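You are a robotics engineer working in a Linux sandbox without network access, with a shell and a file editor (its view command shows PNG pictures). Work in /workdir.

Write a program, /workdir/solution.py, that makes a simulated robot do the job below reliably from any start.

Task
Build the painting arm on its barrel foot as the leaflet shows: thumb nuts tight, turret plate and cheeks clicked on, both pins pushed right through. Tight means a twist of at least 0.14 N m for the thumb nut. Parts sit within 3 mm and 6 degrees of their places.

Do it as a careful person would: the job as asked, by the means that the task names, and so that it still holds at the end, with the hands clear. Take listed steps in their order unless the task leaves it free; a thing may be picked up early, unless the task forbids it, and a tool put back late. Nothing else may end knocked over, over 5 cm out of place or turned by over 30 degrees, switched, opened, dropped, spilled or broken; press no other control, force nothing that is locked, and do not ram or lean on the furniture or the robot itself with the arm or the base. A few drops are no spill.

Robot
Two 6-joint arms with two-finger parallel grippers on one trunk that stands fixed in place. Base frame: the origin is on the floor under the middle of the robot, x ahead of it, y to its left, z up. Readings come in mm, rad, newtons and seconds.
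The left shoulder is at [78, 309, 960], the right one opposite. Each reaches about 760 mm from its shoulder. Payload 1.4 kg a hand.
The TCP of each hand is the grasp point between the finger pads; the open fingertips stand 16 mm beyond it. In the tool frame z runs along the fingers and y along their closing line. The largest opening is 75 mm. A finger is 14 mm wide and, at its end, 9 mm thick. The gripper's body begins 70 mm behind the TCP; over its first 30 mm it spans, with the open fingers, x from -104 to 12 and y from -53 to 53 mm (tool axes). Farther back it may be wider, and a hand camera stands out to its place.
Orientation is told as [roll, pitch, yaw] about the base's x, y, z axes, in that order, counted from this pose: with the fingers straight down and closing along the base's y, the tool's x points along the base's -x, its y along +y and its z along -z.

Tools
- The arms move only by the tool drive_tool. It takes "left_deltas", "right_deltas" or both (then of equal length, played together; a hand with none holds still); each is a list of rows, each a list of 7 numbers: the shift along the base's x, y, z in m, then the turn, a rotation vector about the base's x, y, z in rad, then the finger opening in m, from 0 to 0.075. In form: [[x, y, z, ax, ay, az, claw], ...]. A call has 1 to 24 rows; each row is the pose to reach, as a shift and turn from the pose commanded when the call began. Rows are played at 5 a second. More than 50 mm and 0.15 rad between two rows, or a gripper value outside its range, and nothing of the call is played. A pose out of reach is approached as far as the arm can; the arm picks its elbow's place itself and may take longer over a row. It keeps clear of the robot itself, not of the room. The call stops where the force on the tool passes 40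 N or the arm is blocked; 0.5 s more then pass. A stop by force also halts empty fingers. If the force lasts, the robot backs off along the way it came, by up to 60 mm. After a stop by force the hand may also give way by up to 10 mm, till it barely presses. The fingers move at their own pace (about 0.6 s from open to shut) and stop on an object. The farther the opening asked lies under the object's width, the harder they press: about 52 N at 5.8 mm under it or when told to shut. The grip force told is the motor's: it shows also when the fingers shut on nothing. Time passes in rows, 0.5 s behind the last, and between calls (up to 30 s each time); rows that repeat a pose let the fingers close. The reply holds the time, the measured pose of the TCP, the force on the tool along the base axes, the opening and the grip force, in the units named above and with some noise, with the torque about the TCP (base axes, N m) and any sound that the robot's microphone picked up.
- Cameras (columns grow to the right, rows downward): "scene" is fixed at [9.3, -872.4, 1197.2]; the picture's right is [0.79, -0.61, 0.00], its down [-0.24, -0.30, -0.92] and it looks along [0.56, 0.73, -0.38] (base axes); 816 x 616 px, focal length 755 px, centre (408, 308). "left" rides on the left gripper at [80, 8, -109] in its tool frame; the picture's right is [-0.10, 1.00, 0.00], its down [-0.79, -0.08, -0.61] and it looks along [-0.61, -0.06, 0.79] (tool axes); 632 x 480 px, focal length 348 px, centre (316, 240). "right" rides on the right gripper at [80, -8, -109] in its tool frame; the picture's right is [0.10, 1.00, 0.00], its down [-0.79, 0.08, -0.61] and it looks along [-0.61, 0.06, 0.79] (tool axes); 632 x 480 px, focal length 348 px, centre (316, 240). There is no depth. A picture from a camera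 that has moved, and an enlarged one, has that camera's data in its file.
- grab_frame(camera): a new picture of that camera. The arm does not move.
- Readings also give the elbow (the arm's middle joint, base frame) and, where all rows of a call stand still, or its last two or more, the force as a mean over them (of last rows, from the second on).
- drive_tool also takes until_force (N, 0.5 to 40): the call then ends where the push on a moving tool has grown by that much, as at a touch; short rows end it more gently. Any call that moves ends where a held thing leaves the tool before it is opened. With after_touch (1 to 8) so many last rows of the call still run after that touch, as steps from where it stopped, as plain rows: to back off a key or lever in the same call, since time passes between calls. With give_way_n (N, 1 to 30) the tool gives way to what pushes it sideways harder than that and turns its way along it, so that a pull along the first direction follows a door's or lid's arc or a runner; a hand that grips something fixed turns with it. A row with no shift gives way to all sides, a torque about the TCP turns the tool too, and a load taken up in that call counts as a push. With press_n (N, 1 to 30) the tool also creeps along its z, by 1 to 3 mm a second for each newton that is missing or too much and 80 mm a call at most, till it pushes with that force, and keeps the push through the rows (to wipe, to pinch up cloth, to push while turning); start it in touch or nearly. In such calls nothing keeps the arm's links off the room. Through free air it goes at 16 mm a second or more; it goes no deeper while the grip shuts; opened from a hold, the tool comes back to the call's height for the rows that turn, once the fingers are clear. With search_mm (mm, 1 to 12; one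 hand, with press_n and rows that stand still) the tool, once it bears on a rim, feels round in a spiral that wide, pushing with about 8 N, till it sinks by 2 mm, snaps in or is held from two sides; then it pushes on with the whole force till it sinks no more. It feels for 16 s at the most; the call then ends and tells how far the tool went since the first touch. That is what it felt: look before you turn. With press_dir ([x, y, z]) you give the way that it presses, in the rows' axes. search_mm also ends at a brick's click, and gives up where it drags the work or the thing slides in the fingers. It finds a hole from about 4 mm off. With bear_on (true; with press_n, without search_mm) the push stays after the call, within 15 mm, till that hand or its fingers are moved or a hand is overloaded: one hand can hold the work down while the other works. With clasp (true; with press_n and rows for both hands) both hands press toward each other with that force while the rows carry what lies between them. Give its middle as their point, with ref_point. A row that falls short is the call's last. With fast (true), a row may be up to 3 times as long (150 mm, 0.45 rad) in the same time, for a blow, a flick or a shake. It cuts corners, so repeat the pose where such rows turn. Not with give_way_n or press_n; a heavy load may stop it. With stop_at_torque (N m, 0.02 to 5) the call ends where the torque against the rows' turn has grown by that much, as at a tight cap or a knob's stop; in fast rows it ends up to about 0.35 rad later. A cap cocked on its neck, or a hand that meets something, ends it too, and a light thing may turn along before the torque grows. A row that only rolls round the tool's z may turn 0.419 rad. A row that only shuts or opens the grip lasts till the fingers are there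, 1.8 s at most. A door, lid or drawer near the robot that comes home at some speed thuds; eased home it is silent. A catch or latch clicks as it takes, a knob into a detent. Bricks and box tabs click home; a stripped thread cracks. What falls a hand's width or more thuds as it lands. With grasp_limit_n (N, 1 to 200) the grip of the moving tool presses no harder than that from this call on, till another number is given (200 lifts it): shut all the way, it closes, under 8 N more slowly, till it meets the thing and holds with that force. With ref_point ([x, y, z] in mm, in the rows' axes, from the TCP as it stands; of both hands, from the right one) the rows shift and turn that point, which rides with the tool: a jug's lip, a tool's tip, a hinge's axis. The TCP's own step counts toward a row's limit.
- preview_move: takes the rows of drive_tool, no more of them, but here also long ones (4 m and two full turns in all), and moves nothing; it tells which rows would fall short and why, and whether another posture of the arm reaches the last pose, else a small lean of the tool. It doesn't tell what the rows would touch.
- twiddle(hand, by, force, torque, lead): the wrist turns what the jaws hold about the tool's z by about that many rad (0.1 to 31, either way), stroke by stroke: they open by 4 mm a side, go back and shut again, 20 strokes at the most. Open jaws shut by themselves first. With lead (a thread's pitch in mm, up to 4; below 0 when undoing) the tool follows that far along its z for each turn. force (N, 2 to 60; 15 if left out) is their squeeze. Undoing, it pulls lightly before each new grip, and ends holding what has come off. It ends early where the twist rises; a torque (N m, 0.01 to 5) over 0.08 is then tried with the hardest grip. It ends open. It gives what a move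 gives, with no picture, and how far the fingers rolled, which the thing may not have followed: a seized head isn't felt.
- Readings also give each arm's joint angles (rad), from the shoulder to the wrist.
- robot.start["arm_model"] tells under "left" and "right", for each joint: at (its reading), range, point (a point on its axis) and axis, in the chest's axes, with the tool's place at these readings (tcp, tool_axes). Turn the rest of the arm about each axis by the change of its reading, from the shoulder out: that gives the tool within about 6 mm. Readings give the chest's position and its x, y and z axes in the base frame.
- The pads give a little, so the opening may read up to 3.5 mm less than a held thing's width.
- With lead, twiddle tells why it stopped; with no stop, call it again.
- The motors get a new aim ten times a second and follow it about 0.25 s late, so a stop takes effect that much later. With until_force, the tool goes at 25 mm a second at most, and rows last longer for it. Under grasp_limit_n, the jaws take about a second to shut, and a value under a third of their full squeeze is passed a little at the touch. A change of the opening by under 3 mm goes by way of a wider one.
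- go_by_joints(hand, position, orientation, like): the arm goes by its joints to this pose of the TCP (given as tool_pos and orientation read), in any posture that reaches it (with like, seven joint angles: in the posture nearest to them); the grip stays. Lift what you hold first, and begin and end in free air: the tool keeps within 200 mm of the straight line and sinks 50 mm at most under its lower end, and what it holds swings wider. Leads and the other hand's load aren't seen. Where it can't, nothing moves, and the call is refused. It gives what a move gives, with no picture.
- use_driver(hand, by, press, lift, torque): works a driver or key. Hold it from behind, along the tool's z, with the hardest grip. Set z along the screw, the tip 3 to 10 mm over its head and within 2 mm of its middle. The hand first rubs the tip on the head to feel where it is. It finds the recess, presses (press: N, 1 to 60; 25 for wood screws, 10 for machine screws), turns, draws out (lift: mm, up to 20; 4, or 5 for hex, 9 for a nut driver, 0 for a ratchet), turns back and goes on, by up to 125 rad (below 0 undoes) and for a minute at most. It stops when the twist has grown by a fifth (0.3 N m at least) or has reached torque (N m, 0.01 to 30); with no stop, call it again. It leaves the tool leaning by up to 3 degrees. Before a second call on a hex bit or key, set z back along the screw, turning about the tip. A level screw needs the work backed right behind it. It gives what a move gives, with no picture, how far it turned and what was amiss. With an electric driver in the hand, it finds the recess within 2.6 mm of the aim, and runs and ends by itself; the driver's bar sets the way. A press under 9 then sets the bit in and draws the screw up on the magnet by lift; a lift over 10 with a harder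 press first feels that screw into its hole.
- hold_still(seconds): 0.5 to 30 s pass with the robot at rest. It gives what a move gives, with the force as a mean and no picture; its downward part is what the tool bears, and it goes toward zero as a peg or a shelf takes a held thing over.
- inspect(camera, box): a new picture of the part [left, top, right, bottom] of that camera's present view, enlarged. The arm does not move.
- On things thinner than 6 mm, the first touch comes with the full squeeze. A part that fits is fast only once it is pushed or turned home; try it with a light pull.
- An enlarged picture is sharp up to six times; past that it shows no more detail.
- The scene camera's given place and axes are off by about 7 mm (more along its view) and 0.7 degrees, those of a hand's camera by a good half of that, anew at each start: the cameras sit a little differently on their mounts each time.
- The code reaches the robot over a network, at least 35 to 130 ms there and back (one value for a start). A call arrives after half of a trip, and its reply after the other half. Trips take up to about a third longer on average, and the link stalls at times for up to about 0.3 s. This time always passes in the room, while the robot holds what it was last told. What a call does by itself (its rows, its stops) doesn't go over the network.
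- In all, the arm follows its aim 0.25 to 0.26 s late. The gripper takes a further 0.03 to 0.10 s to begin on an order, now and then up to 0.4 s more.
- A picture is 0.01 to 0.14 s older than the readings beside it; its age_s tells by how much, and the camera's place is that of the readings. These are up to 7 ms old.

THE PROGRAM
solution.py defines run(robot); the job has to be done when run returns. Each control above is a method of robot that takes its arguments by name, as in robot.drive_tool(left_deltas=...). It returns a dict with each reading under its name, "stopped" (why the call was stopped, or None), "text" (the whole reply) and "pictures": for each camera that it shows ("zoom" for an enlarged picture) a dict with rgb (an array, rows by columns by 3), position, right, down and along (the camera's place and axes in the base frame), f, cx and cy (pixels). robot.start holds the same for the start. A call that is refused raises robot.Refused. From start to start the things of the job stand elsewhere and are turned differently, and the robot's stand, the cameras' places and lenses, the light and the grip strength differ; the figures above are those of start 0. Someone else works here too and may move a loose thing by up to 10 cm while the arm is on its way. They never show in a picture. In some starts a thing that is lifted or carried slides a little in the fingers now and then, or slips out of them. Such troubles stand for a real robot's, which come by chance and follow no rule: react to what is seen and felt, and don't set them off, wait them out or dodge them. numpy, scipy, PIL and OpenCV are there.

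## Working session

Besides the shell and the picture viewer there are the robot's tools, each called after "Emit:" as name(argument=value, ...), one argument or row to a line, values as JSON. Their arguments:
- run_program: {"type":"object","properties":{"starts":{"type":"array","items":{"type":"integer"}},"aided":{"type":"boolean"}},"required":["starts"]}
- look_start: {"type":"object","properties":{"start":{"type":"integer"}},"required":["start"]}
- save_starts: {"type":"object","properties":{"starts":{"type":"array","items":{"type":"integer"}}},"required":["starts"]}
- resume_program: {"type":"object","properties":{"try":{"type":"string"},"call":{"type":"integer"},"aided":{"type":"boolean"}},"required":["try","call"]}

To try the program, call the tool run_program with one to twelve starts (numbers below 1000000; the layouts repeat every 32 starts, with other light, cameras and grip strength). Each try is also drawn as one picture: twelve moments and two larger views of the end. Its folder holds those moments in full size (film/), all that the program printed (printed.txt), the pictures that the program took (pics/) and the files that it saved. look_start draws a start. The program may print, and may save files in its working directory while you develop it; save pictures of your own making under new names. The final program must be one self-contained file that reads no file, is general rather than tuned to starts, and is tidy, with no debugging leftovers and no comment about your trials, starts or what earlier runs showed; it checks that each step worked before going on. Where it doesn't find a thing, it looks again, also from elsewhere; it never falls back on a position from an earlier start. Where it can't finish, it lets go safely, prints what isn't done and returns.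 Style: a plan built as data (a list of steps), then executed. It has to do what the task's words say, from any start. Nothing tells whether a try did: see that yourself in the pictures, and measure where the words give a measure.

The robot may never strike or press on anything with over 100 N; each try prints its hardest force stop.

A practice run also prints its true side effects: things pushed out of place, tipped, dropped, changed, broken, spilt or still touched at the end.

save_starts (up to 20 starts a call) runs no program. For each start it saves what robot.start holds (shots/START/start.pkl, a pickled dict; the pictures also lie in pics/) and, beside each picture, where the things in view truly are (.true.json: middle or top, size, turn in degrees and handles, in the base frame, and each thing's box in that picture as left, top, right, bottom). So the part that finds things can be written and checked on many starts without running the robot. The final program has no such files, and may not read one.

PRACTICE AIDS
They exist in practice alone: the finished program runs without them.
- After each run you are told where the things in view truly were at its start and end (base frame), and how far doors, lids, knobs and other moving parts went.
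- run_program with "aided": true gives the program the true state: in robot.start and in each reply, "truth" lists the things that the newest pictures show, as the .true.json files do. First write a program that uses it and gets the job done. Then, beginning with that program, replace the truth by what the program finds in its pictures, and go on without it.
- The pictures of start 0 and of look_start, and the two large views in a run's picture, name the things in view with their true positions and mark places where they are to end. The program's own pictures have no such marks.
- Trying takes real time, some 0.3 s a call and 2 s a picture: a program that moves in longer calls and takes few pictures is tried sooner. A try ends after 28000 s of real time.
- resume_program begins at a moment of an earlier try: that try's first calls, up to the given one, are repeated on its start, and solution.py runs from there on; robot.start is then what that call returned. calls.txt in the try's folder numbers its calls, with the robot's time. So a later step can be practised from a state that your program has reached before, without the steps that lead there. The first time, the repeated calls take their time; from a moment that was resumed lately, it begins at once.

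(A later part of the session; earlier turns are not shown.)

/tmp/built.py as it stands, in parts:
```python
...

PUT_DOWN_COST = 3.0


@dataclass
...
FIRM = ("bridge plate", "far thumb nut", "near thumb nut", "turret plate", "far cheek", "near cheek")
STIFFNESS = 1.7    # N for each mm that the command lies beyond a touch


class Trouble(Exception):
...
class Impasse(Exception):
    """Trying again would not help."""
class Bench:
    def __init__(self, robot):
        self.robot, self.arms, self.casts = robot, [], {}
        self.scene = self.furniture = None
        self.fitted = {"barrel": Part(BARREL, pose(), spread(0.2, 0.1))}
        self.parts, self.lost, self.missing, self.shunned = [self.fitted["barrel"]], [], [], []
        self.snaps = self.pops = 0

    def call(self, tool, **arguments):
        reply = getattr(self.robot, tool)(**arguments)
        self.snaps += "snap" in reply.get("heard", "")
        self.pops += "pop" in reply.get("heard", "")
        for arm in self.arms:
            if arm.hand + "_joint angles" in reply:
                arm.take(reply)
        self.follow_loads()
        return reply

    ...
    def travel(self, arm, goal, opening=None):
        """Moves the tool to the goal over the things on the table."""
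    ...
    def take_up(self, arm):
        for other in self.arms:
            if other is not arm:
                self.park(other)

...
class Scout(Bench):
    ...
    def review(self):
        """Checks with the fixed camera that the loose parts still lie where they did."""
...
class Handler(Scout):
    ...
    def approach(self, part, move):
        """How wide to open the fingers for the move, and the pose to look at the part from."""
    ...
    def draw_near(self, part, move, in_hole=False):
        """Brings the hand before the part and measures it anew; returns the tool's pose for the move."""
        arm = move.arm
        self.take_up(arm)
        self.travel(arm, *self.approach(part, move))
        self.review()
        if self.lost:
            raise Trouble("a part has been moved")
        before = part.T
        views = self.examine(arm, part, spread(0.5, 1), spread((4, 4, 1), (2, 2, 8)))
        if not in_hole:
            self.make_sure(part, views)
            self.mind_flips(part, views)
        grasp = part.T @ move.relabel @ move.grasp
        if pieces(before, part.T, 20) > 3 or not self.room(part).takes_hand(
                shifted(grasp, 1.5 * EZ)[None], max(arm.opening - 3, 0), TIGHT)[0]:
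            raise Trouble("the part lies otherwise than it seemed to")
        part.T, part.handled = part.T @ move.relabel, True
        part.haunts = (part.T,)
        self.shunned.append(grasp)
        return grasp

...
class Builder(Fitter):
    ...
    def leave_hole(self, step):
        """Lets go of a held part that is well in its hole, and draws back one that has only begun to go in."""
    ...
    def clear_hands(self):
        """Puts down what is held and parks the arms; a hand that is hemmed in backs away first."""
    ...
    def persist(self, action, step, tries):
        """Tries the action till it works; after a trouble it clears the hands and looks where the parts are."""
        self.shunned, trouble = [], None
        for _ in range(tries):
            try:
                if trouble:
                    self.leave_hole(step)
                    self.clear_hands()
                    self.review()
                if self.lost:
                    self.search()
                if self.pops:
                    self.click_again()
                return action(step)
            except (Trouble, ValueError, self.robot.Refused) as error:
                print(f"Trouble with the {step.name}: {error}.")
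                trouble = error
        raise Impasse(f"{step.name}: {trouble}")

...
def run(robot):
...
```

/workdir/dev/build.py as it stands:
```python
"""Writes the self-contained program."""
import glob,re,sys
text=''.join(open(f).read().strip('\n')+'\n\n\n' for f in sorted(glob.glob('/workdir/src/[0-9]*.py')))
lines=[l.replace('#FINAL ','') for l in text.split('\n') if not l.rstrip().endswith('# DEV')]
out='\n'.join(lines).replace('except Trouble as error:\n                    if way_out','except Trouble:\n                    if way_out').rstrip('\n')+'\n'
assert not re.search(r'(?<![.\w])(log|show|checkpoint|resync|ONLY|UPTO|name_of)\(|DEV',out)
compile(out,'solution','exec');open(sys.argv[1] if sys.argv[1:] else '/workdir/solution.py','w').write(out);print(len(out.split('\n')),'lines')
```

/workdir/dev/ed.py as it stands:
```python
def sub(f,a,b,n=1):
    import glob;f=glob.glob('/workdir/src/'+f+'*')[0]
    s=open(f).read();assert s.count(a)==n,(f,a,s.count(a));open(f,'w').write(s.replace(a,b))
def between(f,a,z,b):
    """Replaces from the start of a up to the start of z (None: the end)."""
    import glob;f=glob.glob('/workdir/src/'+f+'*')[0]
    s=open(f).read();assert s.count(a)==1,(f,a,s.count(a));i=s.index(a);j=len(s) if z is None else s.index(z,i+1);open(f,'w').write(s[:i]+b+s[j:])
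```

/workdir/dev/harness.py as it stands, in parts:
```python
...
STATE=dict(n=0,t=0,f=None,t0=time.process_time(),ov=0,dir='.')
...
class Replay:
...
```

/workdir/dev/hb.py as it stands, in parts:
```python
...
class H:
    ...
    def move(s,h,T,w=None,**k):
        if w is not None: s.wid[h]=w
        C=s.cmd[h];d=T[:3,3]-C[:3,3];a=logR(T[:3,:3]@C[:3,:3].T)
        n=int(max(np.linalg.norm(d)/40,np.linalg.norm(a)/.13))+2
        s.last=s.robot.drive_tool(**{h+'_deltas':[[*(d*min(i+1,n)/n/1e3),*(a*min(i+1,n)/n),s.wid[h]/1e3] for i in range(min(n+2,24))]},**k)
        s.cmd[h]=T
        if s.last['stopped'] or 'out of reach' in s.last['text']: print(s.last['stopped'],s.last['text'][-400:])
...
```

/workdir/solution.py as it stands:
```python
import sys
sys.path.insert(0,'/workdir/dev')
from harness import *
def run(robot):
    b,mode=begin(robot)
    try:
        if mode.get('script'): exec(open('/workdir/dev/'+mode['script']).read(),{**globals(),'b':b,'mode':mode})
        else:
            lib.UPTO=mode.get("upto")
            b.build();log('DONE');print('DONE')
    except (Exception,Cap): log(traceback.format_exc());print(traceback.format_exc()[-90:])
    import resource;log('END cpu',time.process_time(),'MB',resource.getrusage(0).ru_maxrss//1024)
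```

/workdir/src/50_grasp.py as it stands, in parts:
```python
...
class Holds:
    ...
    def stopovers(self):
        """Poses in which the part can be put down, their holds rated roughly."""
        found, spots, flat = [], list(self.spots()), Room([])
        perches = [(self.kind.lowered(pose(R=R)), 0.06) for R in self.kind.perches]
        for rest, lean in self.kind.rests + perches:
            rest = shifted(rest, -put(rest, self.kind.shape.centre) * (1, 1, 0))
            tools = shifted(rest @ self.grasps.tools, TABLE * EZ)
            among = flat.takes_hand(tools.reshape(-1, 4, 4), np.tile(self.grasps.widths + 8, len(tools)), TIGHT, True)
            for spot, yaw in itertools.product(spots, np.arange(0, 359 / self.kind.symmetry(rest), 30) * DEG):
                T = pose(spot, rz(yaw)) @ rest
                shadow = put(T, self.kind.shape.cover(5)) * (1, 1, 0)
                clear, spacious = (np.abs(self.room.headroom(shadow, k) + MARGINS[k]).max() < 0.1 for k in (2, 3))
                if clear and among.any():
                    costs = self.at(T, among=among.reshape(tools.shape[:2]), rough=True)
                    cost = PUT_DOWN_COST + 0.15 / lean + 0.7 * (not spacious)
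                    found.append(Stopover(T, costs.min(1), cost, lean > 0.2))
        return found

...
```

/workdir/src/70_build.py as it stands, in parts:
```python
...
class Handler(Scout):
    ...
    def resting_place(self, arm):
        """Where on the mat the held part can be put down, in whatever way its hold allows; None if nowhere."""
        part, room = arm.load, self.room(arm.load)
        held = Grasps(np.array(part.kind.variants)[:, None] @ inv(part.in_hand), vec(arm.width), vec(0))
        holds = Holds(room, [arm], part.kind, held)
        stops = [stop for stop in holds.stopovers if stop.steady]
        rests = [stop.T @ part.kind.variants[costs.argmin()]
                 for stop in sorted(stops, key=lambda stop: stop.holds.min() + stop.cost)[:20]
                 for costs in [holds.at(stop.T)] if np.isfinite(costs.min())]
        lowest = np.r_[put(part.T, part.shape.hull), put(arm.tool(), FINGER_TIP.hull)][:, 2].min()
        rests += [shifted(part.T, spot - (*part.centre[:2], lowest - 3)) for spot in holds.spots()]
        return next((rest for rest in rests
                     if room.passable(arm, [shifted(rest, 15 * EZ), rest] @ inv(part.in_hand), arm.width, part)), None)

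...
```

```bash
cd /workdir && cat > dev/e42.py <<'EOF'
from ed import *
sub('70','''        stops = [stop for stop in holds.stopovers if stop.steady]
''','''        level = any(lean > STEADY and (rest @ V)[2, :3] @ part.T[2, :3] > 0.9
                    for rest, lean in part.kind.rests for V in part.kind.variants)
        stops = [stop for stop in holds.stopovers if stop.steady or not level]
''')
sub('50','lean > 0.2))','lean > STEADY))')
sub('50','''PUT_DOWN_COST = 3.0
''','''PUT_DOWN_COST = 3.0
STEADY = 0.2    # a part rests steadily if it takes a lean of more than this to tip it
''')
sub('60','''STIFFNESS = 1.7    # N for each mm that the command lies beyond a touch
''','''STIFFNESS = 1.7    # N for each mm that the command lies beyond a touch
PATIENCE = 3600    # s after which no further part is taken up
''')
sub('60','''        self.snaps = self.pops = 0

''','''        self.snaps = self.pops = self.clock = 0

''')
sub('60','''        self.snaps += "snap" in reply.get("heard", "")
''','''        self.clock = reply.get("time_s", self.clock)
        self.snaps += "snap" in reply.get("heard", "")
''')
sub('70','''        arm = move.arm
        self.take_up(arm)
        self.travel(arm, *self.approach(part, move))
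''','''        arm = move.arm
        if self.clock > PATIENCE:
            raise Impasse("the job is taking too long")
        self.take_up(arm)
        self.travel(arm, *self.approach(part, move))
''')
sub('70','''                    self.leave_hole(step)
                    self.clear_hands()
                    self.review()
''','''                    self.leave_hole(step)
                    self.clear_hands()
                    if self.clock > PATIENCE:
                        break
                    self.review()
''')
sub('60','# s after which no further part is taken up','# s after which nothing new is begun')
EOF
python dev/e42.py; cat dev/t_mock.py; sed -n 1,12p dev/mock.py | cut -c1-200; python dev/build.py /tmp/built.py; awk 'length>126' /tmp/built.py
```

```text
"""Runs the whole plan on ideal kinematics with vision stubbed out, to catch slips in the code."""
from harness import *
import t_plan
STATE['dir']='/workdir/view';lib.checkpoint=lambda b,t:print(t,STATE['n'],flush=True);lib.show=lambda *a:None;lib.ONLY=None;lib.UPTO=None
class Robot:
    Refused=KeyError
    def __init__(s,b): s.b=b;s.q={a.hand:PARKED.copy() for a in b.arms};s.w={a.hand:75 for a in b.arms};s.hold=0;s.stall=0
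    def drive_tool(s,**k):
        STATE['n']+=1;r=dict(stopped=None,text='')
        for h,side in SIDES.items():
            rows=k.get(h+'_deltas')
            if rows:
                arm=next(a for a in s.b.arms if a.hand==h);T0=P=arm.aim;assert len(rows)<=24
                for x in rows:
                    T=nudged(T0,np.r_[np.array(x[:3])*1e3,x[3:6]]);g=gap(P,T);assert norm(g[:3])<50 and norm(g[3:])<.15,g;P=T;q=joints_for(side,T);assert leeway(q)>0
                if not(sys._getframe(5).f_code.co_name=='creep' and RANDOM.random()<.08): s.q[h]=q
                s.w[h]=max(x[6]*1e3,s.hold-1)
                if k.get('press_n')==12: r['heard']='snap'
                if k.get('stop_at_torque')==TIGHT_TWIST: r['stopped']='torque'
            r.update({h+'_joint angles':np.insert(s.q[h],2,0),h+'_tool_pos':(0,0,0),h+'_orientation':(0,0,0),h+'_width':s.w[h],h+'_force':(0,0,0),h+'_wrist_torque':(0,0,0)})
        return r
class B(Builder):
    def watch(s,*a): return []
    look=watch
    def scene_view(s,*a): return None
    def review(s): pass
    def refit(s,part,views,*d,others=(),least=0):
        if len(others) and not any(a.load is part for a in s.arms) and part.kind not in(NUT,SHOULDER_PIN,ELBOW_PIN): part.T=others[0]
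        return True
    def search(s):
        for p in list(s.lost): s.found(p)
    def make_sure(s,*a): pass
    def refit_parent(s,*a): pass
    def mind_flips(s,*a): pass
    def draw_near(s,part,move,*a): part.handled=True;s.robot.hold=0;g=super().draw_near(part,move,*a);s.robot.hold=move.width;return g
    def release(s,arm): s.robot.hold=0;super().release(arm)
    def screw(s,nut,step): s.robot.hold=19.8;super().screw(nut,step);s.robot.hold=0;s.pops=0
    def loosened(s): s.pops=1;s.click_again();return super().loosened()
lib.sights_of=lambda *a:[]
b=t_plan.ideal(load(f'dev/found_{sys.argv[1]}.pkl'));b.__class__=B;b.robot=Robot(b)
for a in b.arms: a.forget_aim();a.width=a.opening=75
b.build();print('done',STATE['n'])
from harness import *
class Mock:
    """Ideal kinematics, no physics, stale pictures."""
    Refused=KeyError
    def __init__(s,n):
        s.start=pickle.load(open(f'/workdir/shots/{n}/start.pkl','rb'));s.r={k:v for k,v in s.start.items() if k!='pictures'};s.calls=0
    def drive_tool(s,**k):
        for h,side in SIDES.items():
            rows=k.get(h+'_deltas')
            if not rows: continue
            T0=limb_poses(side,np.delete(s.r[h+'_joint angles'],2))[3];P=T0;assert len(rows)<=24
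            for x in rows:
3007 lines
```

```bash
cd /workdir && cat > dev/t_built.py <<'EOF'
"""The built file on the recorded replies of a stub run."""
from harness import *
import importlib.util,builtins,symtable
spec=importlib.util.spec_from_file_location('built','/tmp/built.py');m=importlib.util.module_from_spec(spec);sys.modules['built']=m;spec.loader.exec_module(m)
def walk(t):
    for s in t.get_symbols():
        if s.is_global() and s.is_referenced() and not hasattr(m,s.get_name()) and not hasattr(builtins,s.get_name()): print('UNDEFINED',s.get_name(),t.get_name())
    for c in t.get_children(): walk(c)
walk(symtable.symtable(open('/tmp/built.py').read(),'b','exec'))
r=Replay('/workdir/runs/'+sys.argv[1]);t0=time.time()
old=m.Bench.call
def call(s,*a,**k):
    if time.time()-t0>float(sys.argv[2]): print('reached',STATE['n'],s.clock,list(s.fitted));os._exit(0)
    return old(s,*a,**k)
m.Bench.call=call
try: m.run(r)
except SystemExit as e: print(e)
EOF
(timeout 170 python dev/t_mock.py 2 2>&1 | tail -2 > /tmp/mock.txt &); timeout 170 python -u dev/t_built.py 033_start31 95; cat /tmp/mock.txt
```

```text
UNDEFINED s top
UNDEFINED x top
UNDEFINED r top
UNDEFINED m top
UNDEFINED z top
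UNDEFINED slot top
UNDEFINED o top
UNDEFINED y top
UNDEFINED side top
UNDEFINED back top
UNDEFINED outer top
reached 586 883.5 ['barrel', 'battery', 'base servo', 'far spacer', 'near spacer', 'bridge plate', 'far thumb nut']
A clicked part popped, and was not heard to click again.
done 535
```

```bash
cd /workdir && python dev/build.py && cmp solution.py /tmp/built.py && rm -rf dev/src_035 && cp -r src dev/src_035 && cp solution.py dev/solution_035.py
```

```text
3007 lines
```

Emit:
run_program(
  starts=[300,303,306,309,312,315,318,321,324,327],
)

```text
start 300: the program ran to its end; ended at 3764 s after 2396 calls; force stops 1, the hardest at 43 N; side effects: none; picture: runs/035_start300/film.png
truly, at the start (base frame, mm): base servo middle [700.0, 108.0, 770.0], turned -98.0 degrees; battery middle [444.0, 333.0, 764.0], turned 61.0 degrees; spacer middle [487.0, 123.0, 758.0], turned 9.0 degrees; spacer middle [455.0, 289.0, 746.0], turned 123.0 degrees; bridge plate middle [525.0, 70.0, 762.0], turned -90.0 degrees; bearing ring middle [530.0, 150.0, 763.0], turned -90.0 degrees; upper link middle [640.0, -375.0, 809.0], turned -90.0 degrees; forearm middle [410.0, -78.0, 771.0], turned -56.0 degrees; shoulder pin middle [446.0, -185.0, 767.0], turned -90.0 degrees; elbow pin middle [440.0, -245.0, 767.0], turned -90.0 degrees; wrist block middle [504.0, -297.0, 763.0], turned 27.0 degrees; wrist servo middle [352.0, -259.0, 746.0], turned 109.0 degrees; pink wrist brush middle [480.0, -365.0, 799.0], turned -90.0 degrees; thumb nut middle [480.0, 185.0, 758.0], turned -90.0 degrees; thumb nut middle [481.0, 221.0, 758.0], turned -113.0 degrees; turret plate middle [630.0, 132.0, 765.0], turned -90.0 degrees
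truly, at the end (base frame, mm): base servo middle [561.0, -45.0, 800.0], turned -90.0 degrees; battery middle [561.0, -89.0, 788.0], turned 90.0 degrees; spacer middle [603.0, -55.0, 804.0], turned -42.0 degrees; spacer middle [519.0, -55.0, 804.0], turned 13.0 degrees; bridge plate middle [561.0, -55.0, 812.0], turned -90.0 degrees; upper link middle [627.0, -4.0, 800.0], turned -68.0 degrees; forearm middle [664.0, -9.0, 768.0], turned -69.0 degrees; shoulder pin middle [618.0, -8.0, 816.0], turned 75.0 degrees; elbow pin middle [657.0, 8.0, 771.0], turned -69.0 degrees; wrist block middle [540.0, -260.0, 768.0], turned 49.0 degrees; wrist servo middle [352.0, -259.0, 746.0], turned 109.0 degrees; pink wrist brush middle [480.0, -365.0, 799.0], turned -90.0 degrees; thumb nut middle [603.0, -55.0, 821.0], turned -122.0 degrees; thumb nut middle [519.0, -55.0, 821.0], turned -133.0 degrees; turret plate middle [561.0, -48.0, 826.0], turned -91.0 degrees; shoulder cheek middle [647.0, -95.0, 760.0], turned -97.0 degrees
Trouble with the far spacer: the part is not where it should be.
Trouble with the far spacer: the part did not stay in its place.
Trouble with the turret plate: the part slipped out of the fingers.
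Trouble with the wrist block: the fingers did not close on the part.
A clicked part popped, and was not heard to click again.
Trouble with the wrist block: the move would leave the arm's reach.
Trouble with the wrist block: the part did not stay in its place.
Trouble with the wrist block: the forearm has left its place.
Trouble with the forearm: the part is not where it should be.
Trouble with the forearm: the part is not where it should be.
Stopped: the forearm is not to be found.
Not done: forearm, wrist block, wrist servo, brush

start 303: the program ran to its end; ended at 1916 s after 1449 calls; force stops 0; side effects: none; picture: runs/035_start303/film.png
truly, at the start (base frame, mm): base servo middle [285.0, 159.0, 782.0], turned 2.0 degrees; battery middle [572.0, 360.0, 776.0], turned 105.0 degrees; spacer middle [509.0, 446.0, 746.0], turned -159.0 degrees; spacer middle [529.0, 401.0, 746.0], turned -59.0 degrees; bridge plate middle [425.0, 170.0, 762.0], turned -90.0 degrees; bearing ring middle [430.0, 250.0, 763.0], turned -90.0 degrees; upper link middle [540.0, -275.0, 809.0], turned -90.0 degrees; forearm middle [433.0, -207.0, 771.0], turned 162.0 degrees; shoulder pin middle [346.0, -85.0, 767.0], turned -90.0 degrees; elbow pin middle [340.0, -145.0, 767.0], turned -90.0 degrees; wrist block middle [601.0, 142.0, 756.0], turned 97.0 degrees; wrist servo middle [266.0, -76.0, 755.0], turned -141.0 degrees; pink wrist brush middle [380.0, -265.0, 799.0], turned -90.0 degrees; thumb nut middle [364.0, 299.0, 758.0], turned 170.0 degrees; thumb nut middle [391.0, 359.0, 758.0], turned 63.0 degrees; turret plate middle [530.0, 232.0, 765.0], turned -90.0 degrees
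truly, at the end (base frame, mm): base servo middle [460.0, 55.0, 800.0], turned -90.0 degrees; battery middle [460.0, 11.0, 788.0], turned 90.0 degrees; spacer middle [502.0, 45.0, 804.0], turned -164.0 degrees; spacer middle [419.0, 46.0, 804.0], turned 97.0 degrees; bridge plate middle [460.0, 46.0, 812.0], turned -90.0 degrees; bearing ring middle [460.0, 45.0, 818.0], turned -90.0 degrees; upper link middle [461.0, 68.0, 882.0], turned -91.0 degrees; forearm middle [461.0, 49.0, 927.0], turned -91.0 degrees; shoulder pin middle [459.0, 69.0, 864.0], turned -91.0 degrees; elbow pin middle [459.0, 67.0, 926.0], turned -91.0 degrees; wrist block middle [460.0, -17.0, 934.0], turned -92.0 degrees; wrist servo middle [460.0, -1.0, 949.0], turned -92.0 degrees; pink wrist brush middle [459.0, -35.0, 921.0], turned -99.0 degrees; thumb nut middle [502.0, 45.0, 821.0], turned 141.0 degrees; thumb nut middle [418.0, 45.0, 821.0], turned 40.0 degrees; turret plate middle [461.0, 52.0, 826.0], turned -91.0 degrees
The painting arm is built.

start 306: the program ran to its end; ended at 2799 s after 2120 calls; force stops 6, the hardest at 50 N; side effects: none; picture: runs/035_start306/film.png
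truly, at the start (base frame, mm): base servo middle [400.0, 8.0, 782.0], turned -105.0 degrees; battery middle [335.0, 198.0, 776.0], turned -32.0 degrees; spacer middle [412.0, 170.0, 758.0], turned -17.0 degrees; spacer middle [365.0, 88.0, 758.0], turned 81.0 degrees; bridge plate middle [475.0, 120.0, 762.0], turned -90.0 degrees; bearing ring middle [480.0, 200.0, 763.0], turned -90.0 degrees; upper link middle [590.0, -325.0, 809.0], turned -90.0 degrees; forearm middle [647.0, 21.0, 755.0], turned -143.0 degrees; shoulder pin middle [396.0, -135.0, 767.0], turned -90.0 degrees; elbow pin middle [390.0, -195.0, 767.0], turned -90.0 degrees; wrist block middle [481.0, -424.0, 751.0], turned -40.0 degrees; wrist servo middle [663.0, -354.0, 755.0], turned 4.0 degrees; pink wrist brush middle [430.0, -315.0, 799.0], turned -90.0 degrees; thumb nut middle [428.0, 218.0, 758.0], turned -81.0 degrees; thumb nut middle [404.0, 292.0, 758.0], turned 85.0 degrees; turret plate middle [580.0, 182.0, 765.0], turned -90.0 degrees
truly, at the end (base frame, mm): base servo middle [511.0, 5.0, 800.0], turned -90.0 degrees; battery middle [510.0, -38.0, 788.0], turned -90.0 degrees; spacer middle [469.0, -4.0, 804.0], turned -173.0 degrees; spacer middle [552.0, -5.0, 804.0], turned 77.0 degrees; bridge plate middle [511.0, -5.0, 812.0], turned -90.0 degrees; bearing ring middle [511.0, -5.0, 818.0], turned -91.0 degrees; upper link middle [511.0, 19.0, 882.0], turned -90.0 degrees; forearm middle [511.0, -1.0, 927.0], turned -90.0 degrees; shoulder pin middle [509.0, 19.0, 864.0], turned -90.0 degrees; elbow pin middle [509.0, 18.0, 926.0], turned -90.0 degrees; wrist block middle [511.0, -66.0, 934.0], turned -90.0 degrees; wrist servo middle [511.0, -50.0, 949.0], turned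 -90.0 degrees; pink wrist brush middle [511.0, -84.0, 921.0], turned -89.0 degrees; thumb nut middle [552.0, -5.0, 821.0], turned -100.0 degrees; thumb nut middle [468.0, -5.0, 821.0], turned -43.0 degrees; turret plate middle [511.0, 2.0, 826.0], turned -90.0 degrees
Trouble with the forearm: the part is not where it should be.
Trouble with the base servo: the part slipped out of the fingers.
Trouble with the base servo: the move would leave the arm's reach.
The painting arm is built.

start 309: the program ran to its end; ended at 3617 s after 2811 calls; force stops 0; side effects: none; picture: runs/035_start309/film.png
truly, at the start (base frame, mm): base servo middle [395.0, 270.0, 770.0], turned 24.0 degrees; battery middle [360.0, -58.0, 776.0], turned -170.0 degrees; spacer middle [575.0, 264.0, 746.0], turned -107.0 degrees; spacer middle [408.0, -103.0, 758.0], turned -3.0 degrees; bridge plate middle [475.0, 20.0, 762.0], turned -90.0 degrees; bearing ring middle [480.0, 100.0, 763.0], turned -90.0 degrees; upper link middle [590.0, -425.0, 809.0], turned -90.0 degrees; forearm middle [685.0, 30.0, 759.0], turned 93.0 degrees; shoulder pin middle [396.0, -235.0, 767.0], turned -90.0 degrees; elbow pin middle [390.0, -295.0, 767.0], turned -90.0 degrees; wrist block middle [617.0, -46.0, 763.0], turned 107.0 degrees; wrist servo middle [335.0, -109.0, 767.0], turned 74.0 degrees; pink wrist brush middle [430.0, -415.0, 799.0], turned -90.0 degrees; thumb nut middle [430.0, 153.0, 758.0], turned -114.0 degrees; thumb nut middle [465.0, 263.0, 746.0], turned 65.0 degrees; turret plate middle [580.0, 82.0, 765.0], turned -90.0 degrees
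truly, at the end (base frame, mm): base servo middle [511.0, -95.0, 800.0], turned -89.0 degrees; battery middle [511.0, -138.0, 788.0], turned 90.0 degrees; spacer middle [469.0, -104.0, 804.0], turned -99.0 degrees; bridge plate middle [511.0, -104.0, 812.0], turned -90.0 degrees; upper link middle [511.0, -80.0, 882.0], turned -89.0 degrees; forearm middle [511.0, -99.0, 927.0], turned -89.0 degrees; shoulder pin middle [509.0, -80.0, 863.0], turned -90.0 degrees; elbow pin middle [509.0, -81.0, 925.0], turned -89.0 degrees; wrist block middle [512.0, -164.0, 935.0], turned -91.0 degrees; wrist servo middle [496.0, -310.0, 758.0], turned 4.0 degrees; pink wrist brush middle [431.0, -415.0, 799.0], turned -90.0 degrees; thumb nut middle [553.0, -105.0, 821.0], turned -137.0 degrees; thumb nut middle [469.0, -105.0, 821.0], turned 43.0 degrees; turret plate middle [511.0, -98.0, 826.0], turned -90.0 degrees; shoulder cheek middle [526.0, -80.0, 849.0], turned -89.0 degrees; shoulder cheek middle [496.0, -81.0, 849.0], turned -89.0 degrees
Trouble with the forearm: the part slipped out of the fingers.
Trouble with the wrist servo: the part would not go in.
Trouble with the wrist servo: the part slipped out of the fingers.
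Trouble with the wrist servo: the part could not be turned the right way.
Trouble with the wrist servo: the part could not be turned the right way.
Trouble with the wrist servo: the part could not be turned the right way.
Trouble with the wrist servo: the part could not be turned the right way.
Stopped: the job is taking too long.
Not done: wrist servo, brush

start 312: the program ran to its end; ended at 2542 s after 1943 calls; force stops 0; side effects: none; picture: runs/035_start312/film.png
truly, at the start (base frame, mm): base servo middle [409.0, -18.0, 782.0], turned -63.0 degrees; battery middle [426.0, 257.0, 753.0], turned 5.0 degrees; spacer middle [691.0, -83.0, 746.0], turned -111.0 degrees; spacer middle [387.0, 107.0, 758.0], turned -169.0 degrees; bridge plate middle [525.0, 20.0, 762.0], turned -90.0 degrees; bearing ring middle [530.0, 100.0, 763.0], turned -90.0 degrees; upper link middle [640.0, -425.0, 809.0], turned -90.0 degrees; forearm middle [726.0, -362.0, 748.0], turned 71.0 degrees; shoulder pin middle [446.0, -235.0, 767.0], turned -90.0 degrees; elbow pin middle [440.0, -295.0, 767.0], turned -90.0 degrees; wrist block middle [551.0, -228.0, 763.0], turned 28.0 degrees; wrist servo middle [540.0, -389.0, 767.0], turned 44.0 degrees; pink wrist brush middle [480.0, -415.0, 799.0], turned -90.0 degrees; thumb nut middle [480.0, 135.0, 758.0], turned -90.0 degrees; thumb nut middle [486.0, 272.0, 746.0], turned -99.0 degrees; turret plate middle [630.0, 82.0, 765.0], turned -90.0 degrees
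truly, at the end (base frame, mm): base servo middle [561.0, -94.0, 800.0], turned -89.0 degrees; battery middle [561.0, -138.0, 788.0], turned 90.0 degrees; spacer middle [519.0, -104.0, 804.0], turned -103.0 degrees; bridge plate middle [561.0, -104.0, 812.0], turned -90.0 degrees; upper link middle [561.0, -81.0, 882.0], turned -89.0 degrees; forearm middle [561.0, -100.0, 927.0], turned -89.0 degrees; shoulder pin middle [559.0, -80.0, 863.0], turned -90.0 degrees; elbow pin middle [559.0, -82.0, 926.0], turned -89.0 degrees; wrist block middle [562.0, -165.0, 934.0], turned -90.0 degrees; wrist servo middle [563.0, -149.0, 949.0], turned -90.0 degrees; pink wrist brush middle [562.0, -184.0, 921.0], turned -89.0 degrees; thumb nut middle [519.0, -105.0, 821.0], turned -112.0 degrees; thumb nut middle [603.0, -105.0, 821.0], turned -119.0 degrees; turret plate middle [561.0, -98.0, 826.0], turned -90.0 degrees; shoulder cheek middle [576.0, -80.0, 849.0], turned -89.0 degrees; shoulder cheek middle [546.0, -80.0, 849.0], turned -89.0 degrees
The painting arm is built.

start 315: the program ran to its end; ended at 2225 s after 1674 calls; force stops 0; side effects: none; picture: runs/035_start315/film.png
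truly, at the start (base frame, mm): base servo middle [571.0, 54.0, 750.0], turned 90.0 degrees; battery middle [286.0, 248.0, 764.0], turned 9.0 degrees; spacer middle [326.0, 235.0, 746.0], turned -10.0 degrees; spacer middle [357.0, 294.0, 746.0], turned 38.0 degrees; bridge plate middle [375.0, 20.0, 762.0], turned -90.0 degrees; bearing ring middle [380.0, 100.0, 763.0], turned -90.0 degrees; upper link middle [490.0, -425.0, 809.0], turned -90.0 degrees; forearm middle [255.0, -112.0, 771.0], turned -73.0 degrees; shoulder pin middle [296.0, -235.0, 767.0], turned -90.0 degrees; elbow pin middle [290.0, -295.0, 767.0], turned -90.0 degrees; wrist block middle [540.0, -48.0, 760.0], turned -2.0 degrees; wrist servo middle [268.0, -346.0, 767.0], turned -3.0 degrees; pink wrist brush middle [330.0, -415.0, 799.0], turned -90.0 degrees; thumb nut middle [325.0, 122.0, 758.0], turned 151.0 degrees; thumb nut middle [343.0, 182.0, 758.0], turned 11.0 degrees; turret plate middle [480.0, 82.0, 765.0], turned -90.0 degrees
truly, at the end (base frame, mm): base servo middle [410.0, -94.0, 800.0], turned -90.0 degrees; battery middle [410.0, -138.0, 788.0], turned -90.0 degrees; spacer middle [369.0, -104.0, 804.0], turned 113.0 degrees; spacer middle [453.0, -104.0, 804.0], turned 43.0 degrees; bridge plate middle [410.0, -104.0, 812.0], turned -90.0 degrees; upper link middle [411.0, -81.0, 882.0], turned -90.0 degrees; forearm middle [410.0, -101.0, 927.0], turned -90.0 degrees; shoulder pin middle [408.0, -81.0, 864.0], turned -90.0 degrees; elbow pin middle [409.0, -82.0, 926.0], turned -90.0 degrees; wrist block middle [410.0, -166.0, 934.0], turned -90.0 degrees; wrist servo middle [410.0, -150.0, 949.0], turned -90.0 degrees; pink wrist brush middle [410.0, -185.0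, 921.0], turned -89.0 degrees; thumb nut middle [453.0, -105.0, 821.0], turned 130.0 degrees; thumb nut middle [369.0, -105.0, 821.0], turned -12.0 degrees; turret plate middle [410.0, -98.0, 826.0], turned -90.0 degrees; shoulder cheek middle [395.0, -80.0, 849.0], turned -90.0 degrees
The painting arm is built.

start 318: the program ran to its end; ended at 2135 s after 1573 calls; force stops 0; side effects: none; picture: runs/035_start318/film.png
truly, at the start (base frame, mm): base servo middle [284.0, 299.0, 782.0], turned 149.0 degrees; battery middle [490.0, 387.0, 764.0], turned -17.0 degrees; spacer middle [319.0, 229.0, 758.0], turned -126.0 degrees; spacer middle [550.0, 157.0, 758.0], turned 17.0 degrees; bridge plate middle [425.0, 170.0, 762.0], turned -90.0 degrees; bearing ring middle [430.0, 250.0, 763.0], turned -90.0 degrees; upper link middle [540.0, -275.0, 809.0], turned -90.0 degrees; forearm middle [307.0, 48.0, 771.0], turned -75.0 degrees; shoulder pin middle [346.0, -85.0, 767.0], turned -90.0 degrees; elbow pin middle [340.0, -145.0, 767.0], turned -90.0 degrees; wrist block middle [615.0, -120.0, 751.0], turned -96.0 degrees; wrist servo middle [356.0, -216.0, 767.0], turned -85.0 degrees; pink wrist brush middle [380.0, -265.0, 799.0], turned -90.0 degrees; thumb nut middle [380.0, 249.0, 758.0], turned -44.0 degrees; thumb nut middle [383.0, 391.0, 746.0], turned 168.0 degrees; turret plate middle [530.0, 232.0, 765.0], turned -90.0 degrees
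truly, at the end (base frame, mm): base servo middle [460.0, 56.0, 800.0], turned -91.0 degrees; battery middle [460.0, 12.0, 788.0], turned -90.0 degrees; spacer middle [502.0, 45.0, 804.0], turned -131.0 degrees; spacer middle [418.0, 46.0, 804.0], turned 163.0 degrees; bridge plate middle [460.0, 46.0, 812.0], turned -90.0 degrees; upper link middle [460.0, 69.0, 882.0], turned -91.0 degrees; forearm middle [460.0, 50.0, 927.0], turned -91.0 degrees; shoulder pin middle [458.0, 70.0, 864.0], turned -91.0 degrees; elbow pin middle [458.0, 68.0, 926.0], turned -91.0 degrees; wrist block middle [459.0, -16.0, 934.0], turned -91.0 degrees; wrist servo middle [459.0, 0.0, 949.0], turned -91.0 degrees; pink wrist brush middle [458.0, -34.0, 921.0], turned -90.0 degrees; thumb nut middle [502.0, 45.0, 821.0], turned -77.0 degrees; thumb nut middle [418.0, 46.0, 821.0], turned 103.0 degrees; turret plate middle [460.0, 52.0, 826.0], turned -91.0 degrees; shoulder cheek middle [475.0, 70.0, 849.0], turned -90.0 degrees
The painting arm is built.

start 321: the program ran to its end; ended at 2588 s after 1981 calls; force stops 0; side effects: none; picture: runs/035_start321/film.png
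truly, at the start (base frame, mm): base servo middle [286.0, 227.0, 782.0], turned 26.0 degrees; battery middle [339.0, 6.0, 776.0], turned 22.0 degrees; spacer middle [612.0, 184.0, 746.0], turned 121.0 degrees; spacer middle [258.0, 64.0, 746.0], turned -40.0 degrees; bridge plate middle [425.0, 170.0, 762.0], turned -90.0 degrees; bearing ring middle [430.0, 250.0, 763.0], turned -90.0 degrees; upper link middle [540.0, -275.0, 809.0], turned -90.0 degrees; forearm middle [609.0, -69.0, 754.0], turned 154.0 degrees; shoulder pin middle [346.0, -85.0, 767.0], turned -90.0 degrees; elbow pin middle [340.0, -145.0, 767.0], turned -90.0 degrees; wrist block middle [618.0, 105.0, 751.0], turned -133.0 degrees; wrist servo middle [381.0, -183.0, 767.0], turned -42.0 degrees; pink wrist brush middle [380.0, -265.0, 799.0], turned -90.0 degrees; thumb nut middle [365.0, 250.0, 758.0], turned 142.0 degrees; thumb nut middle [426.0, 427.0, 746.0], turned 127.0 degrees; turret plate middle [530.0, 232.0, 765.0], turned -90.0 degrees
truly, at the end (base frame, mm): base servo middle [461.0, 55.0, 800.0], turned -90.0 degrees; battery middle [461.0, 11.0, 788.0], turned -90.0 degrees; spacer middle [419.0, 45.0, 804.0], turned 123.0 degrees; spacer middle [503.0, 45.0, 804.0], turned -32.0 degrees; bridge plate middle [461.0, 45.0, 812.0], turned -90.0 degrees; bearing ring middle [461.0, 45.0, 818.0], turned -89.0 degrees; upper link middle [461.0, 68.0, 882.0], turned -90.0 degrees; forearm middle [461.0, 49.0, 927.0], turned -90.0 degrees; shoulder pin middle [458.0, 69.0, 864.0], turned -90.0 degrees; elbow pin middle [459.0, 67.0, 926.0], turned -90.0 degrees; wrist block middle [462.0, -17.0, 934.0], turned -89.0 degrees; wrist servo middle [462.0, -1.0, 949.0], turned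 -89.0 degrees; pink wrist brush middle [462.0, -35.0, 921.0], turned -90.0 degrees; thumb nut middle [503.0, 45.0, 821.0], turned 106.0 degrees; thumb nut middle [419.0, 45.0, 821.0], turned 103.0 degrees; turret plate middle [461.0, 52.0, 826.0], turned -90.0 degrees
Trouble with the near spacer: the part did not stay in its place.
Trouble with the bridge plate: the part slipped out of the fingers.
A clicked part popped, and was not heard to click again.
The painting arm is built.

start 324: the program ran to its end; ended at 2457 s after 1971 calls; force stops 0; side effects: none; picture: runs/035_start324/film.png
truly, at the start (base frame, mm): base servo middle [316.0, -202.0, 770.0], turned 84.0 degrees; battery middle [391.0, -64.0, 776.0], turned -49.0 degrees; spacer middle [542.0, 247.0, 758.0], turned -132.0 degrees; spacer middle [389.0, 65.0, 758.0], turned 113.0 degrees; bridge plate middle [475.0, 70.0, 762.0], turned -90.0 degrees; bearing ring middle [480.0, 150.0, 763.0], turned -90.0 degrees; upper link middle [590.0, -375.0, 809.0], turned -90.0 degrees; forearm middle [694.0, -381.0, 760.0], turned 40.0 degrees; shoulder pin middle [396.0, -185.0, 767.0], turned -90.0 degrees; elbow pin middle [390.0, -245.0, 767.0], turned -90.0 degrees; wrist block middle [688.0, -90.0, 751.0], turned 125.0 degrees; wrist servo middle [427.0, -401.0, 767.0], turned 116.0 degrees; pink wrist brush middle [430.0, -365.0, 799.0], turned -90.0 degrees; thumb nut middle [418.0, 160.0, 758.0], turned -142.0 degrees; thumb nut middle [406.0, 226.0, 758.0], turned 165.0 degrees; turret plate middle [580.0, 132.0, 765.0], turned -90.0 degrees
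truly, at the end (base frame, mm): base servo middle [511.0, -45.0, 800.0], turned -90.0 degrees; battery middle [511.0, -88.0, 788.0], turned -90.0 degrees; spacer middle [469.0, -54.0, 804.0], turned -133.0 degrees; spacer middle [553.0, -55.0, 804.0], turned 112.0 degrees; bridge plate middle [511.0, -55.0, 812.0], turned -90.0 degrees; bearing ring middle [511.0, -55.0, 818.0], turned -91.0 degrees; upper link middle [511.0, -31.0, 882.0], turned -91.0 degrees; forearm middle [511.0, -51.0, 927.0], turned -91.0 degrees; shoulder pin middle [509.0, -31.0, 864.0], turned -91.0 degrees; elbow pin middle [509.0, -32.0, 926.0], turned -91.0 degrees; wrist block middle [511.0, -116.0, 934.0], turned -90.0 degrees; wrist servo middle [510.0, -100.0, 949.0], turned -90.0 degrees; pink wrist brush middle [511.0, -135.0, 921.0], turned -80.0 degrees; thumb nut middle [553.0, -55.0, 821.0], turned -160.0 degrees; thumb nut middle [469.0, -55.0, 821.0], turned 147.0 degrees; turret plate middle [511.0, -48.0, 826.0], turned -91.0 degrees
Trouble with the shoulder pin: the part would not go in.
The painting arm is built.

start 327: the program ran to its end; ended at 2315 s after 1677 calls; force stops 0; side effects: none; picture: runs/035_start327/film.png
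truly, at the start (base frame, mm): base servo middle [542.0, 291.0, 770.0], turned 140.0 degrees; battery middle [481.0, -147.0, 776.0], turned 19.0 degrees; spacer middle [423.0, 239.0, 758.0], turned 48.0 degrees; spacer middle [336.0, 305.0, 746.0], turned -112.0 degrees; bridge plate middle [475.0, 70.0, 762.0], turned -90.0 degrees; bearing ring middle [480.0, 150.0, 763.0], turned -90.0 degrees; upper link middle [590.0, -375.0, 809.0], turned -90.0 degrees; forearm middle [676.0, -239.0, 759.0], turned -100.0 degrees; shoulder pin middle [396.0, -185.0, 767.0], turned -90.0 degrees; elbow pin middle [390.0, -245.0, 767.0], turned -90.0 degrees; wrist block middle [611.0, -147.0, 763.0], turned -2.0 degrees; wrist servo middle [366.0, -67.0, 767.0], turned -107.0 degrees; pink wrist brush middle [430.0, -365.0, 799.0], turned -90.0 degrees; thumb nut middle [430.0, 185.0, 758.0], turned -90.0 degrees; thumb nut middle [437.0, 277.0, 746.0], turned -151.0 degrees; turret plate middle [580.0, 132.0, 765.0], turned -90.0 degrees
truly, at the end (base frame, mm): base servo middle [511.0, -44.0, 800.0], turned -90.0 degrees; battery middle [511.0, -88.0, 788.0], turned -90.0 degrees; spacer middle [468.0, -54.0, 804.0], turned 45.0 degrees; spacer middle [552.0, -55.0, 804.0], turned -111.0 degrees; bridge plate middle [510.0, -54.0, 812.0], turned -90.0 degrees; bearing ring middle [511.0, -54.0, 818.0], turned -92.0 degrees; upper link middle [511.0, -31.0, 882.0], turned -91.0 degrees; forearm middle [511.0, -51.0, 927.0], turned -91.0 degrees; shoulder pin middle [509.0, -31.0, 864.0], turned -91.0 degrees; elbow pin middle [509.0, -32.0, 926.0], turned -91.0 degrees; wrist block middle [510.0, -116.0, 934.0], turned -91.0 degrees; wrist servo middle [510.0, -100.0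, 949.0], turned -90.0 degrees; pink wrist brush middle [510.0, -134.0, 921.0], turned -84.0 degrees; thumb nut middle [553.0, -55.0, 821.0], turned -116.0 degrees; thumb nut middle [469.0, -54.0, 821.0], turned 168.0 degrees; turret plate middle [511.0, -48.0, 826.0], turned -91.0 degrees
The painting arm is built.
```

```bash
cd /workdir; cmp solution.py dev/solution_035.py && echo same; wc -l solution.py; python -c "import ast;ast.parse(open('solution.py').read());print('ok')"; ls runs | tail -12; grep -n "open(\|np.load\|pickle\|imwrite\|\.save(" solution.py | head
```

```text
same
3006 solution.py
ok
033_start31
034_start209
035_start300
035_start303
035_start306
035_start309
035_start312
035_start315
035_start318
035_start321
035_start324
035_start327
2371:    def first_open(self, part, moves):
2709:        if move := self.first_open(part, moves):
2806:        move = self.first_open(part, self.options(part, planner, direct, way, far))
```

```bash
cd /workdir; ls runs/035_start321 runs/035_start306; echo ---321; grep -n -i "pop\|click\|slip\|thud\|not done\|done" runs/035_start321/printed.txt | head -40; echo ---306; grep -n -i "force\|pop\|click\|slip\|thud" runs/035_start306/printed.txt | head -40
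```

```text
runs/035_start306:
calls.txt
film
film.png
pics
printed.txt
solution.py

runs/035_start321:
calls.txt
film
film.png
pics
printed.txt
solution.py
---321
2:Trouble with the bridge plate: the part slipped out of the fingers.
3:A clicked part popped, and was not heard to click again.
---306
2:Trouble with the base servo: the part slipped out of the fingers.
```

View /workdir/runs/035_start321/film.png

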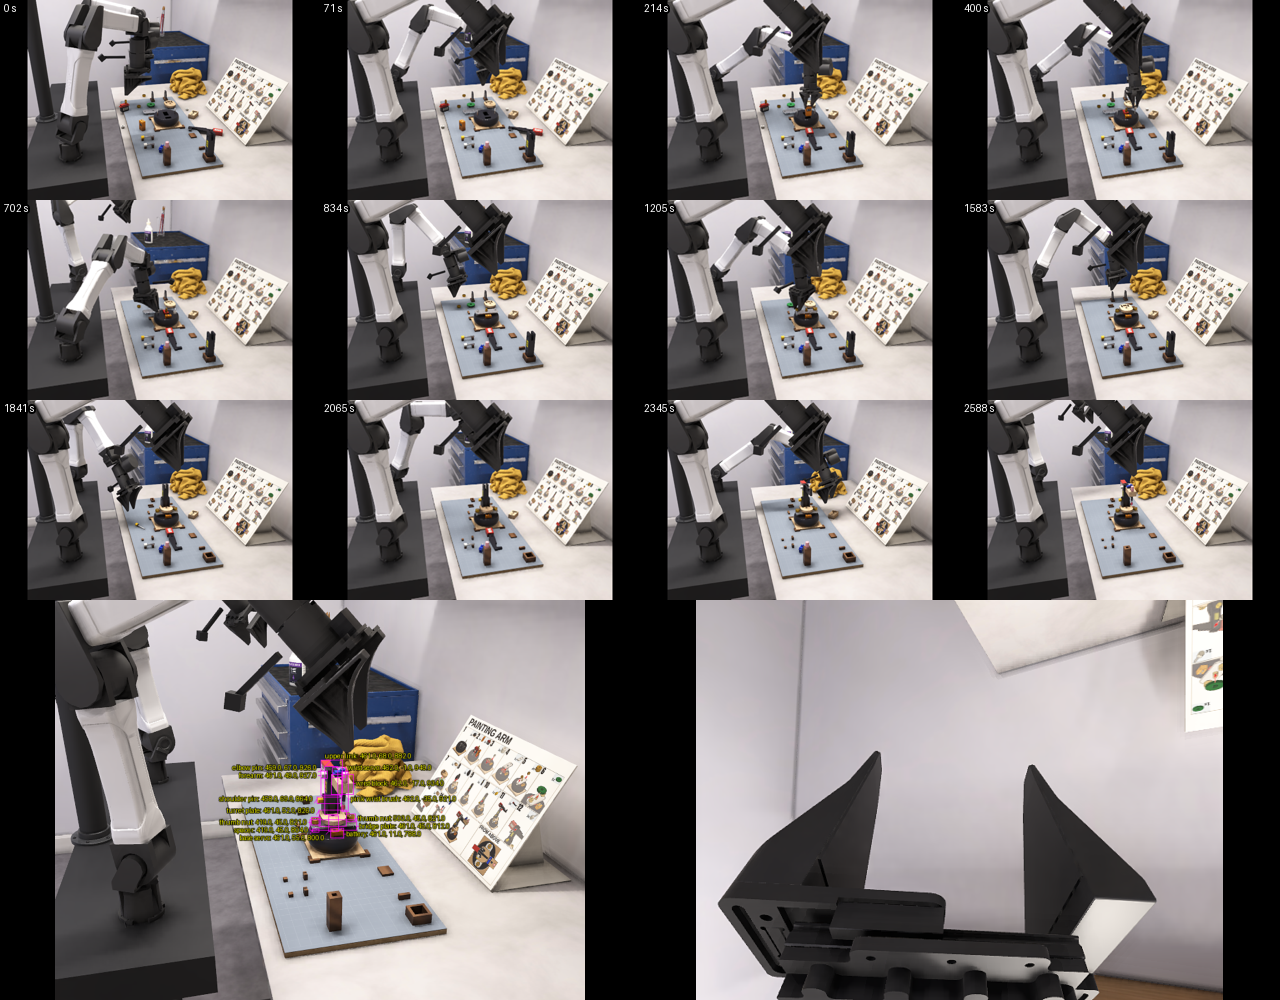

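```bash
cd /workdir; cat runs/035_start321/printed.txt; echo; cat runs/035_start306/printed.txt; echo; cat runs/035_start300/printed.txt; echo; cat runs/035_start309/printed.txt; echo; head -c 1200 runs/035_start321/calls.txt; echo; wc -l runs/035_start321/calls.txt; grep -n -i "pop\|click" runs/035_start321/calls.txt | cut -c1-260 | head -20; ls runs/035_start321/film; grep -n -i "popped\|\"pop\|'pop" solution.py
```

```text
Trouble with the near spacer: the part did not stay in its place.
Trouble with the bridge plate: the part slipped out of the fingers.
A clicked part popped, and was not heard to click again.
The painting arm is built.

Trouble with the forearm: the part is not where it should be.
Trouble with the base servo: the part slipped out of the fingers.
Trouble with the base servo: the move would leave the arm's reach.
The painting arm is built.

Trouble with the far spacer: the part is not where it should be.
Trouble with the far spacer: the part did not stay in its place.
Trouble with the turret plate: the part slipped out of the fingers.
Trouble with the wrist block: the fingers did not close on the part.
A clicked part popped, and was not heard to click again.
Trouble with the wrist block: the move would leave the arm's reach.
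Trouble with the wrist block: the part did not stay in its place.
Trouble with the wrist block: the forearm has left its place.
Trouble with the forearm: the part is not where it should be.
Trouble with the forearm: the part is not where it should be.
Stopped: the forearm is not to be found.
Not done: forearm, wrist block, wrist servo, brush

Trouble with the forearm: the part slipped out of the fingers.
Trouble with the wrist servo: the part would not go in.
Trouble with the wrist servo: the part slipped out of the fingers.
Trouble with the wrist servo: the part could not be turned the right way.
Trouble with the wrist servo: the part could not be turned the right way.
Trouble with the wrist servo: the part could not be turned the right way.
Trouble with the wrist servo: the part could not be turned the right way.
Stopped: the job is taking too long.
Not done: wrist servo, brush

1 5.7 s drive_tool
2 8.6 s drive_tool
3 8.7 s grab_frame
4 8.8 s inspect
5 8.9 s inspect
6 9.0 s inspect
7 9.1 s inspect
8 9.2 s inspect
9 9.3 s inspect
10 9.4 s inspect
11 15.5 s drive_tool
12 15.6 s grab_frame
13 16.7 s hold_still
14 16.8 s grab_frame
15 20.9 s drive_tool
16 21.0 s grab_frame
17 22.2 s hold_still
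18 22.3 s grab_frame
19 26.7 s drive_tool
20 26.8 s grab_frame
21 27.9 s hold_still
22 28.0 s grab_frame
23 31.1 s drive_tool
24 31.2 s grab_frame
25 32.3 s hold_still
26 32.4 s grab_frame
27 35.7 s drive_tool
28 35.8 s grab_frame
29 36.9 s hold_still
30 37.2 s grab_frame
31 39.5 s drive_tool
32 39.6 s grab_frame
33 40.7 s hold_still
34 40.8 s grab_frame
35 44.6 s drive_tool
36 47.8 s drive_tool
37 47.9 s grab_frame
38 49.0 s hold_still
39 49.1 s grab_frame
40 52.8 s drive_tool
41 52.9 s grab_frame
42 54.0 s hold_still
43 54.1 s grab_frame
44 58.4 s drive_tool
45 58.5 s grab_frame
46 59.6 s hold_still
47 59.7 s grab_frame
48 62.7 s drive_tool
49 62.8 s grab_frame
50 63.9 s hold_still
51 64.0 s grab_frame
52 67.1 s drive_tool
53 67.2 s grab_frame
54 68.3 s hold_still
55 68.3 s grab_frame
56 70.7 s drive_tool
57 70.8 s grab_frame
58 74.4 s drive_tool
59 104.4 s grab_frame

1981 runs/035_start321/calls.txt
00_0s.png
01_71s.png
02_214s.png
03_400s.png
04_702s.png
05_834s.png
06_1205s.png
07_1583s.png
08_1841s.png
09_2065s.png
10_2345s.png
11_2588s.png
1923:        self.pops += "pop" in reply.get("heard", "")
2894:            print("A clicked part popped, and was not heard to click again.")
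```

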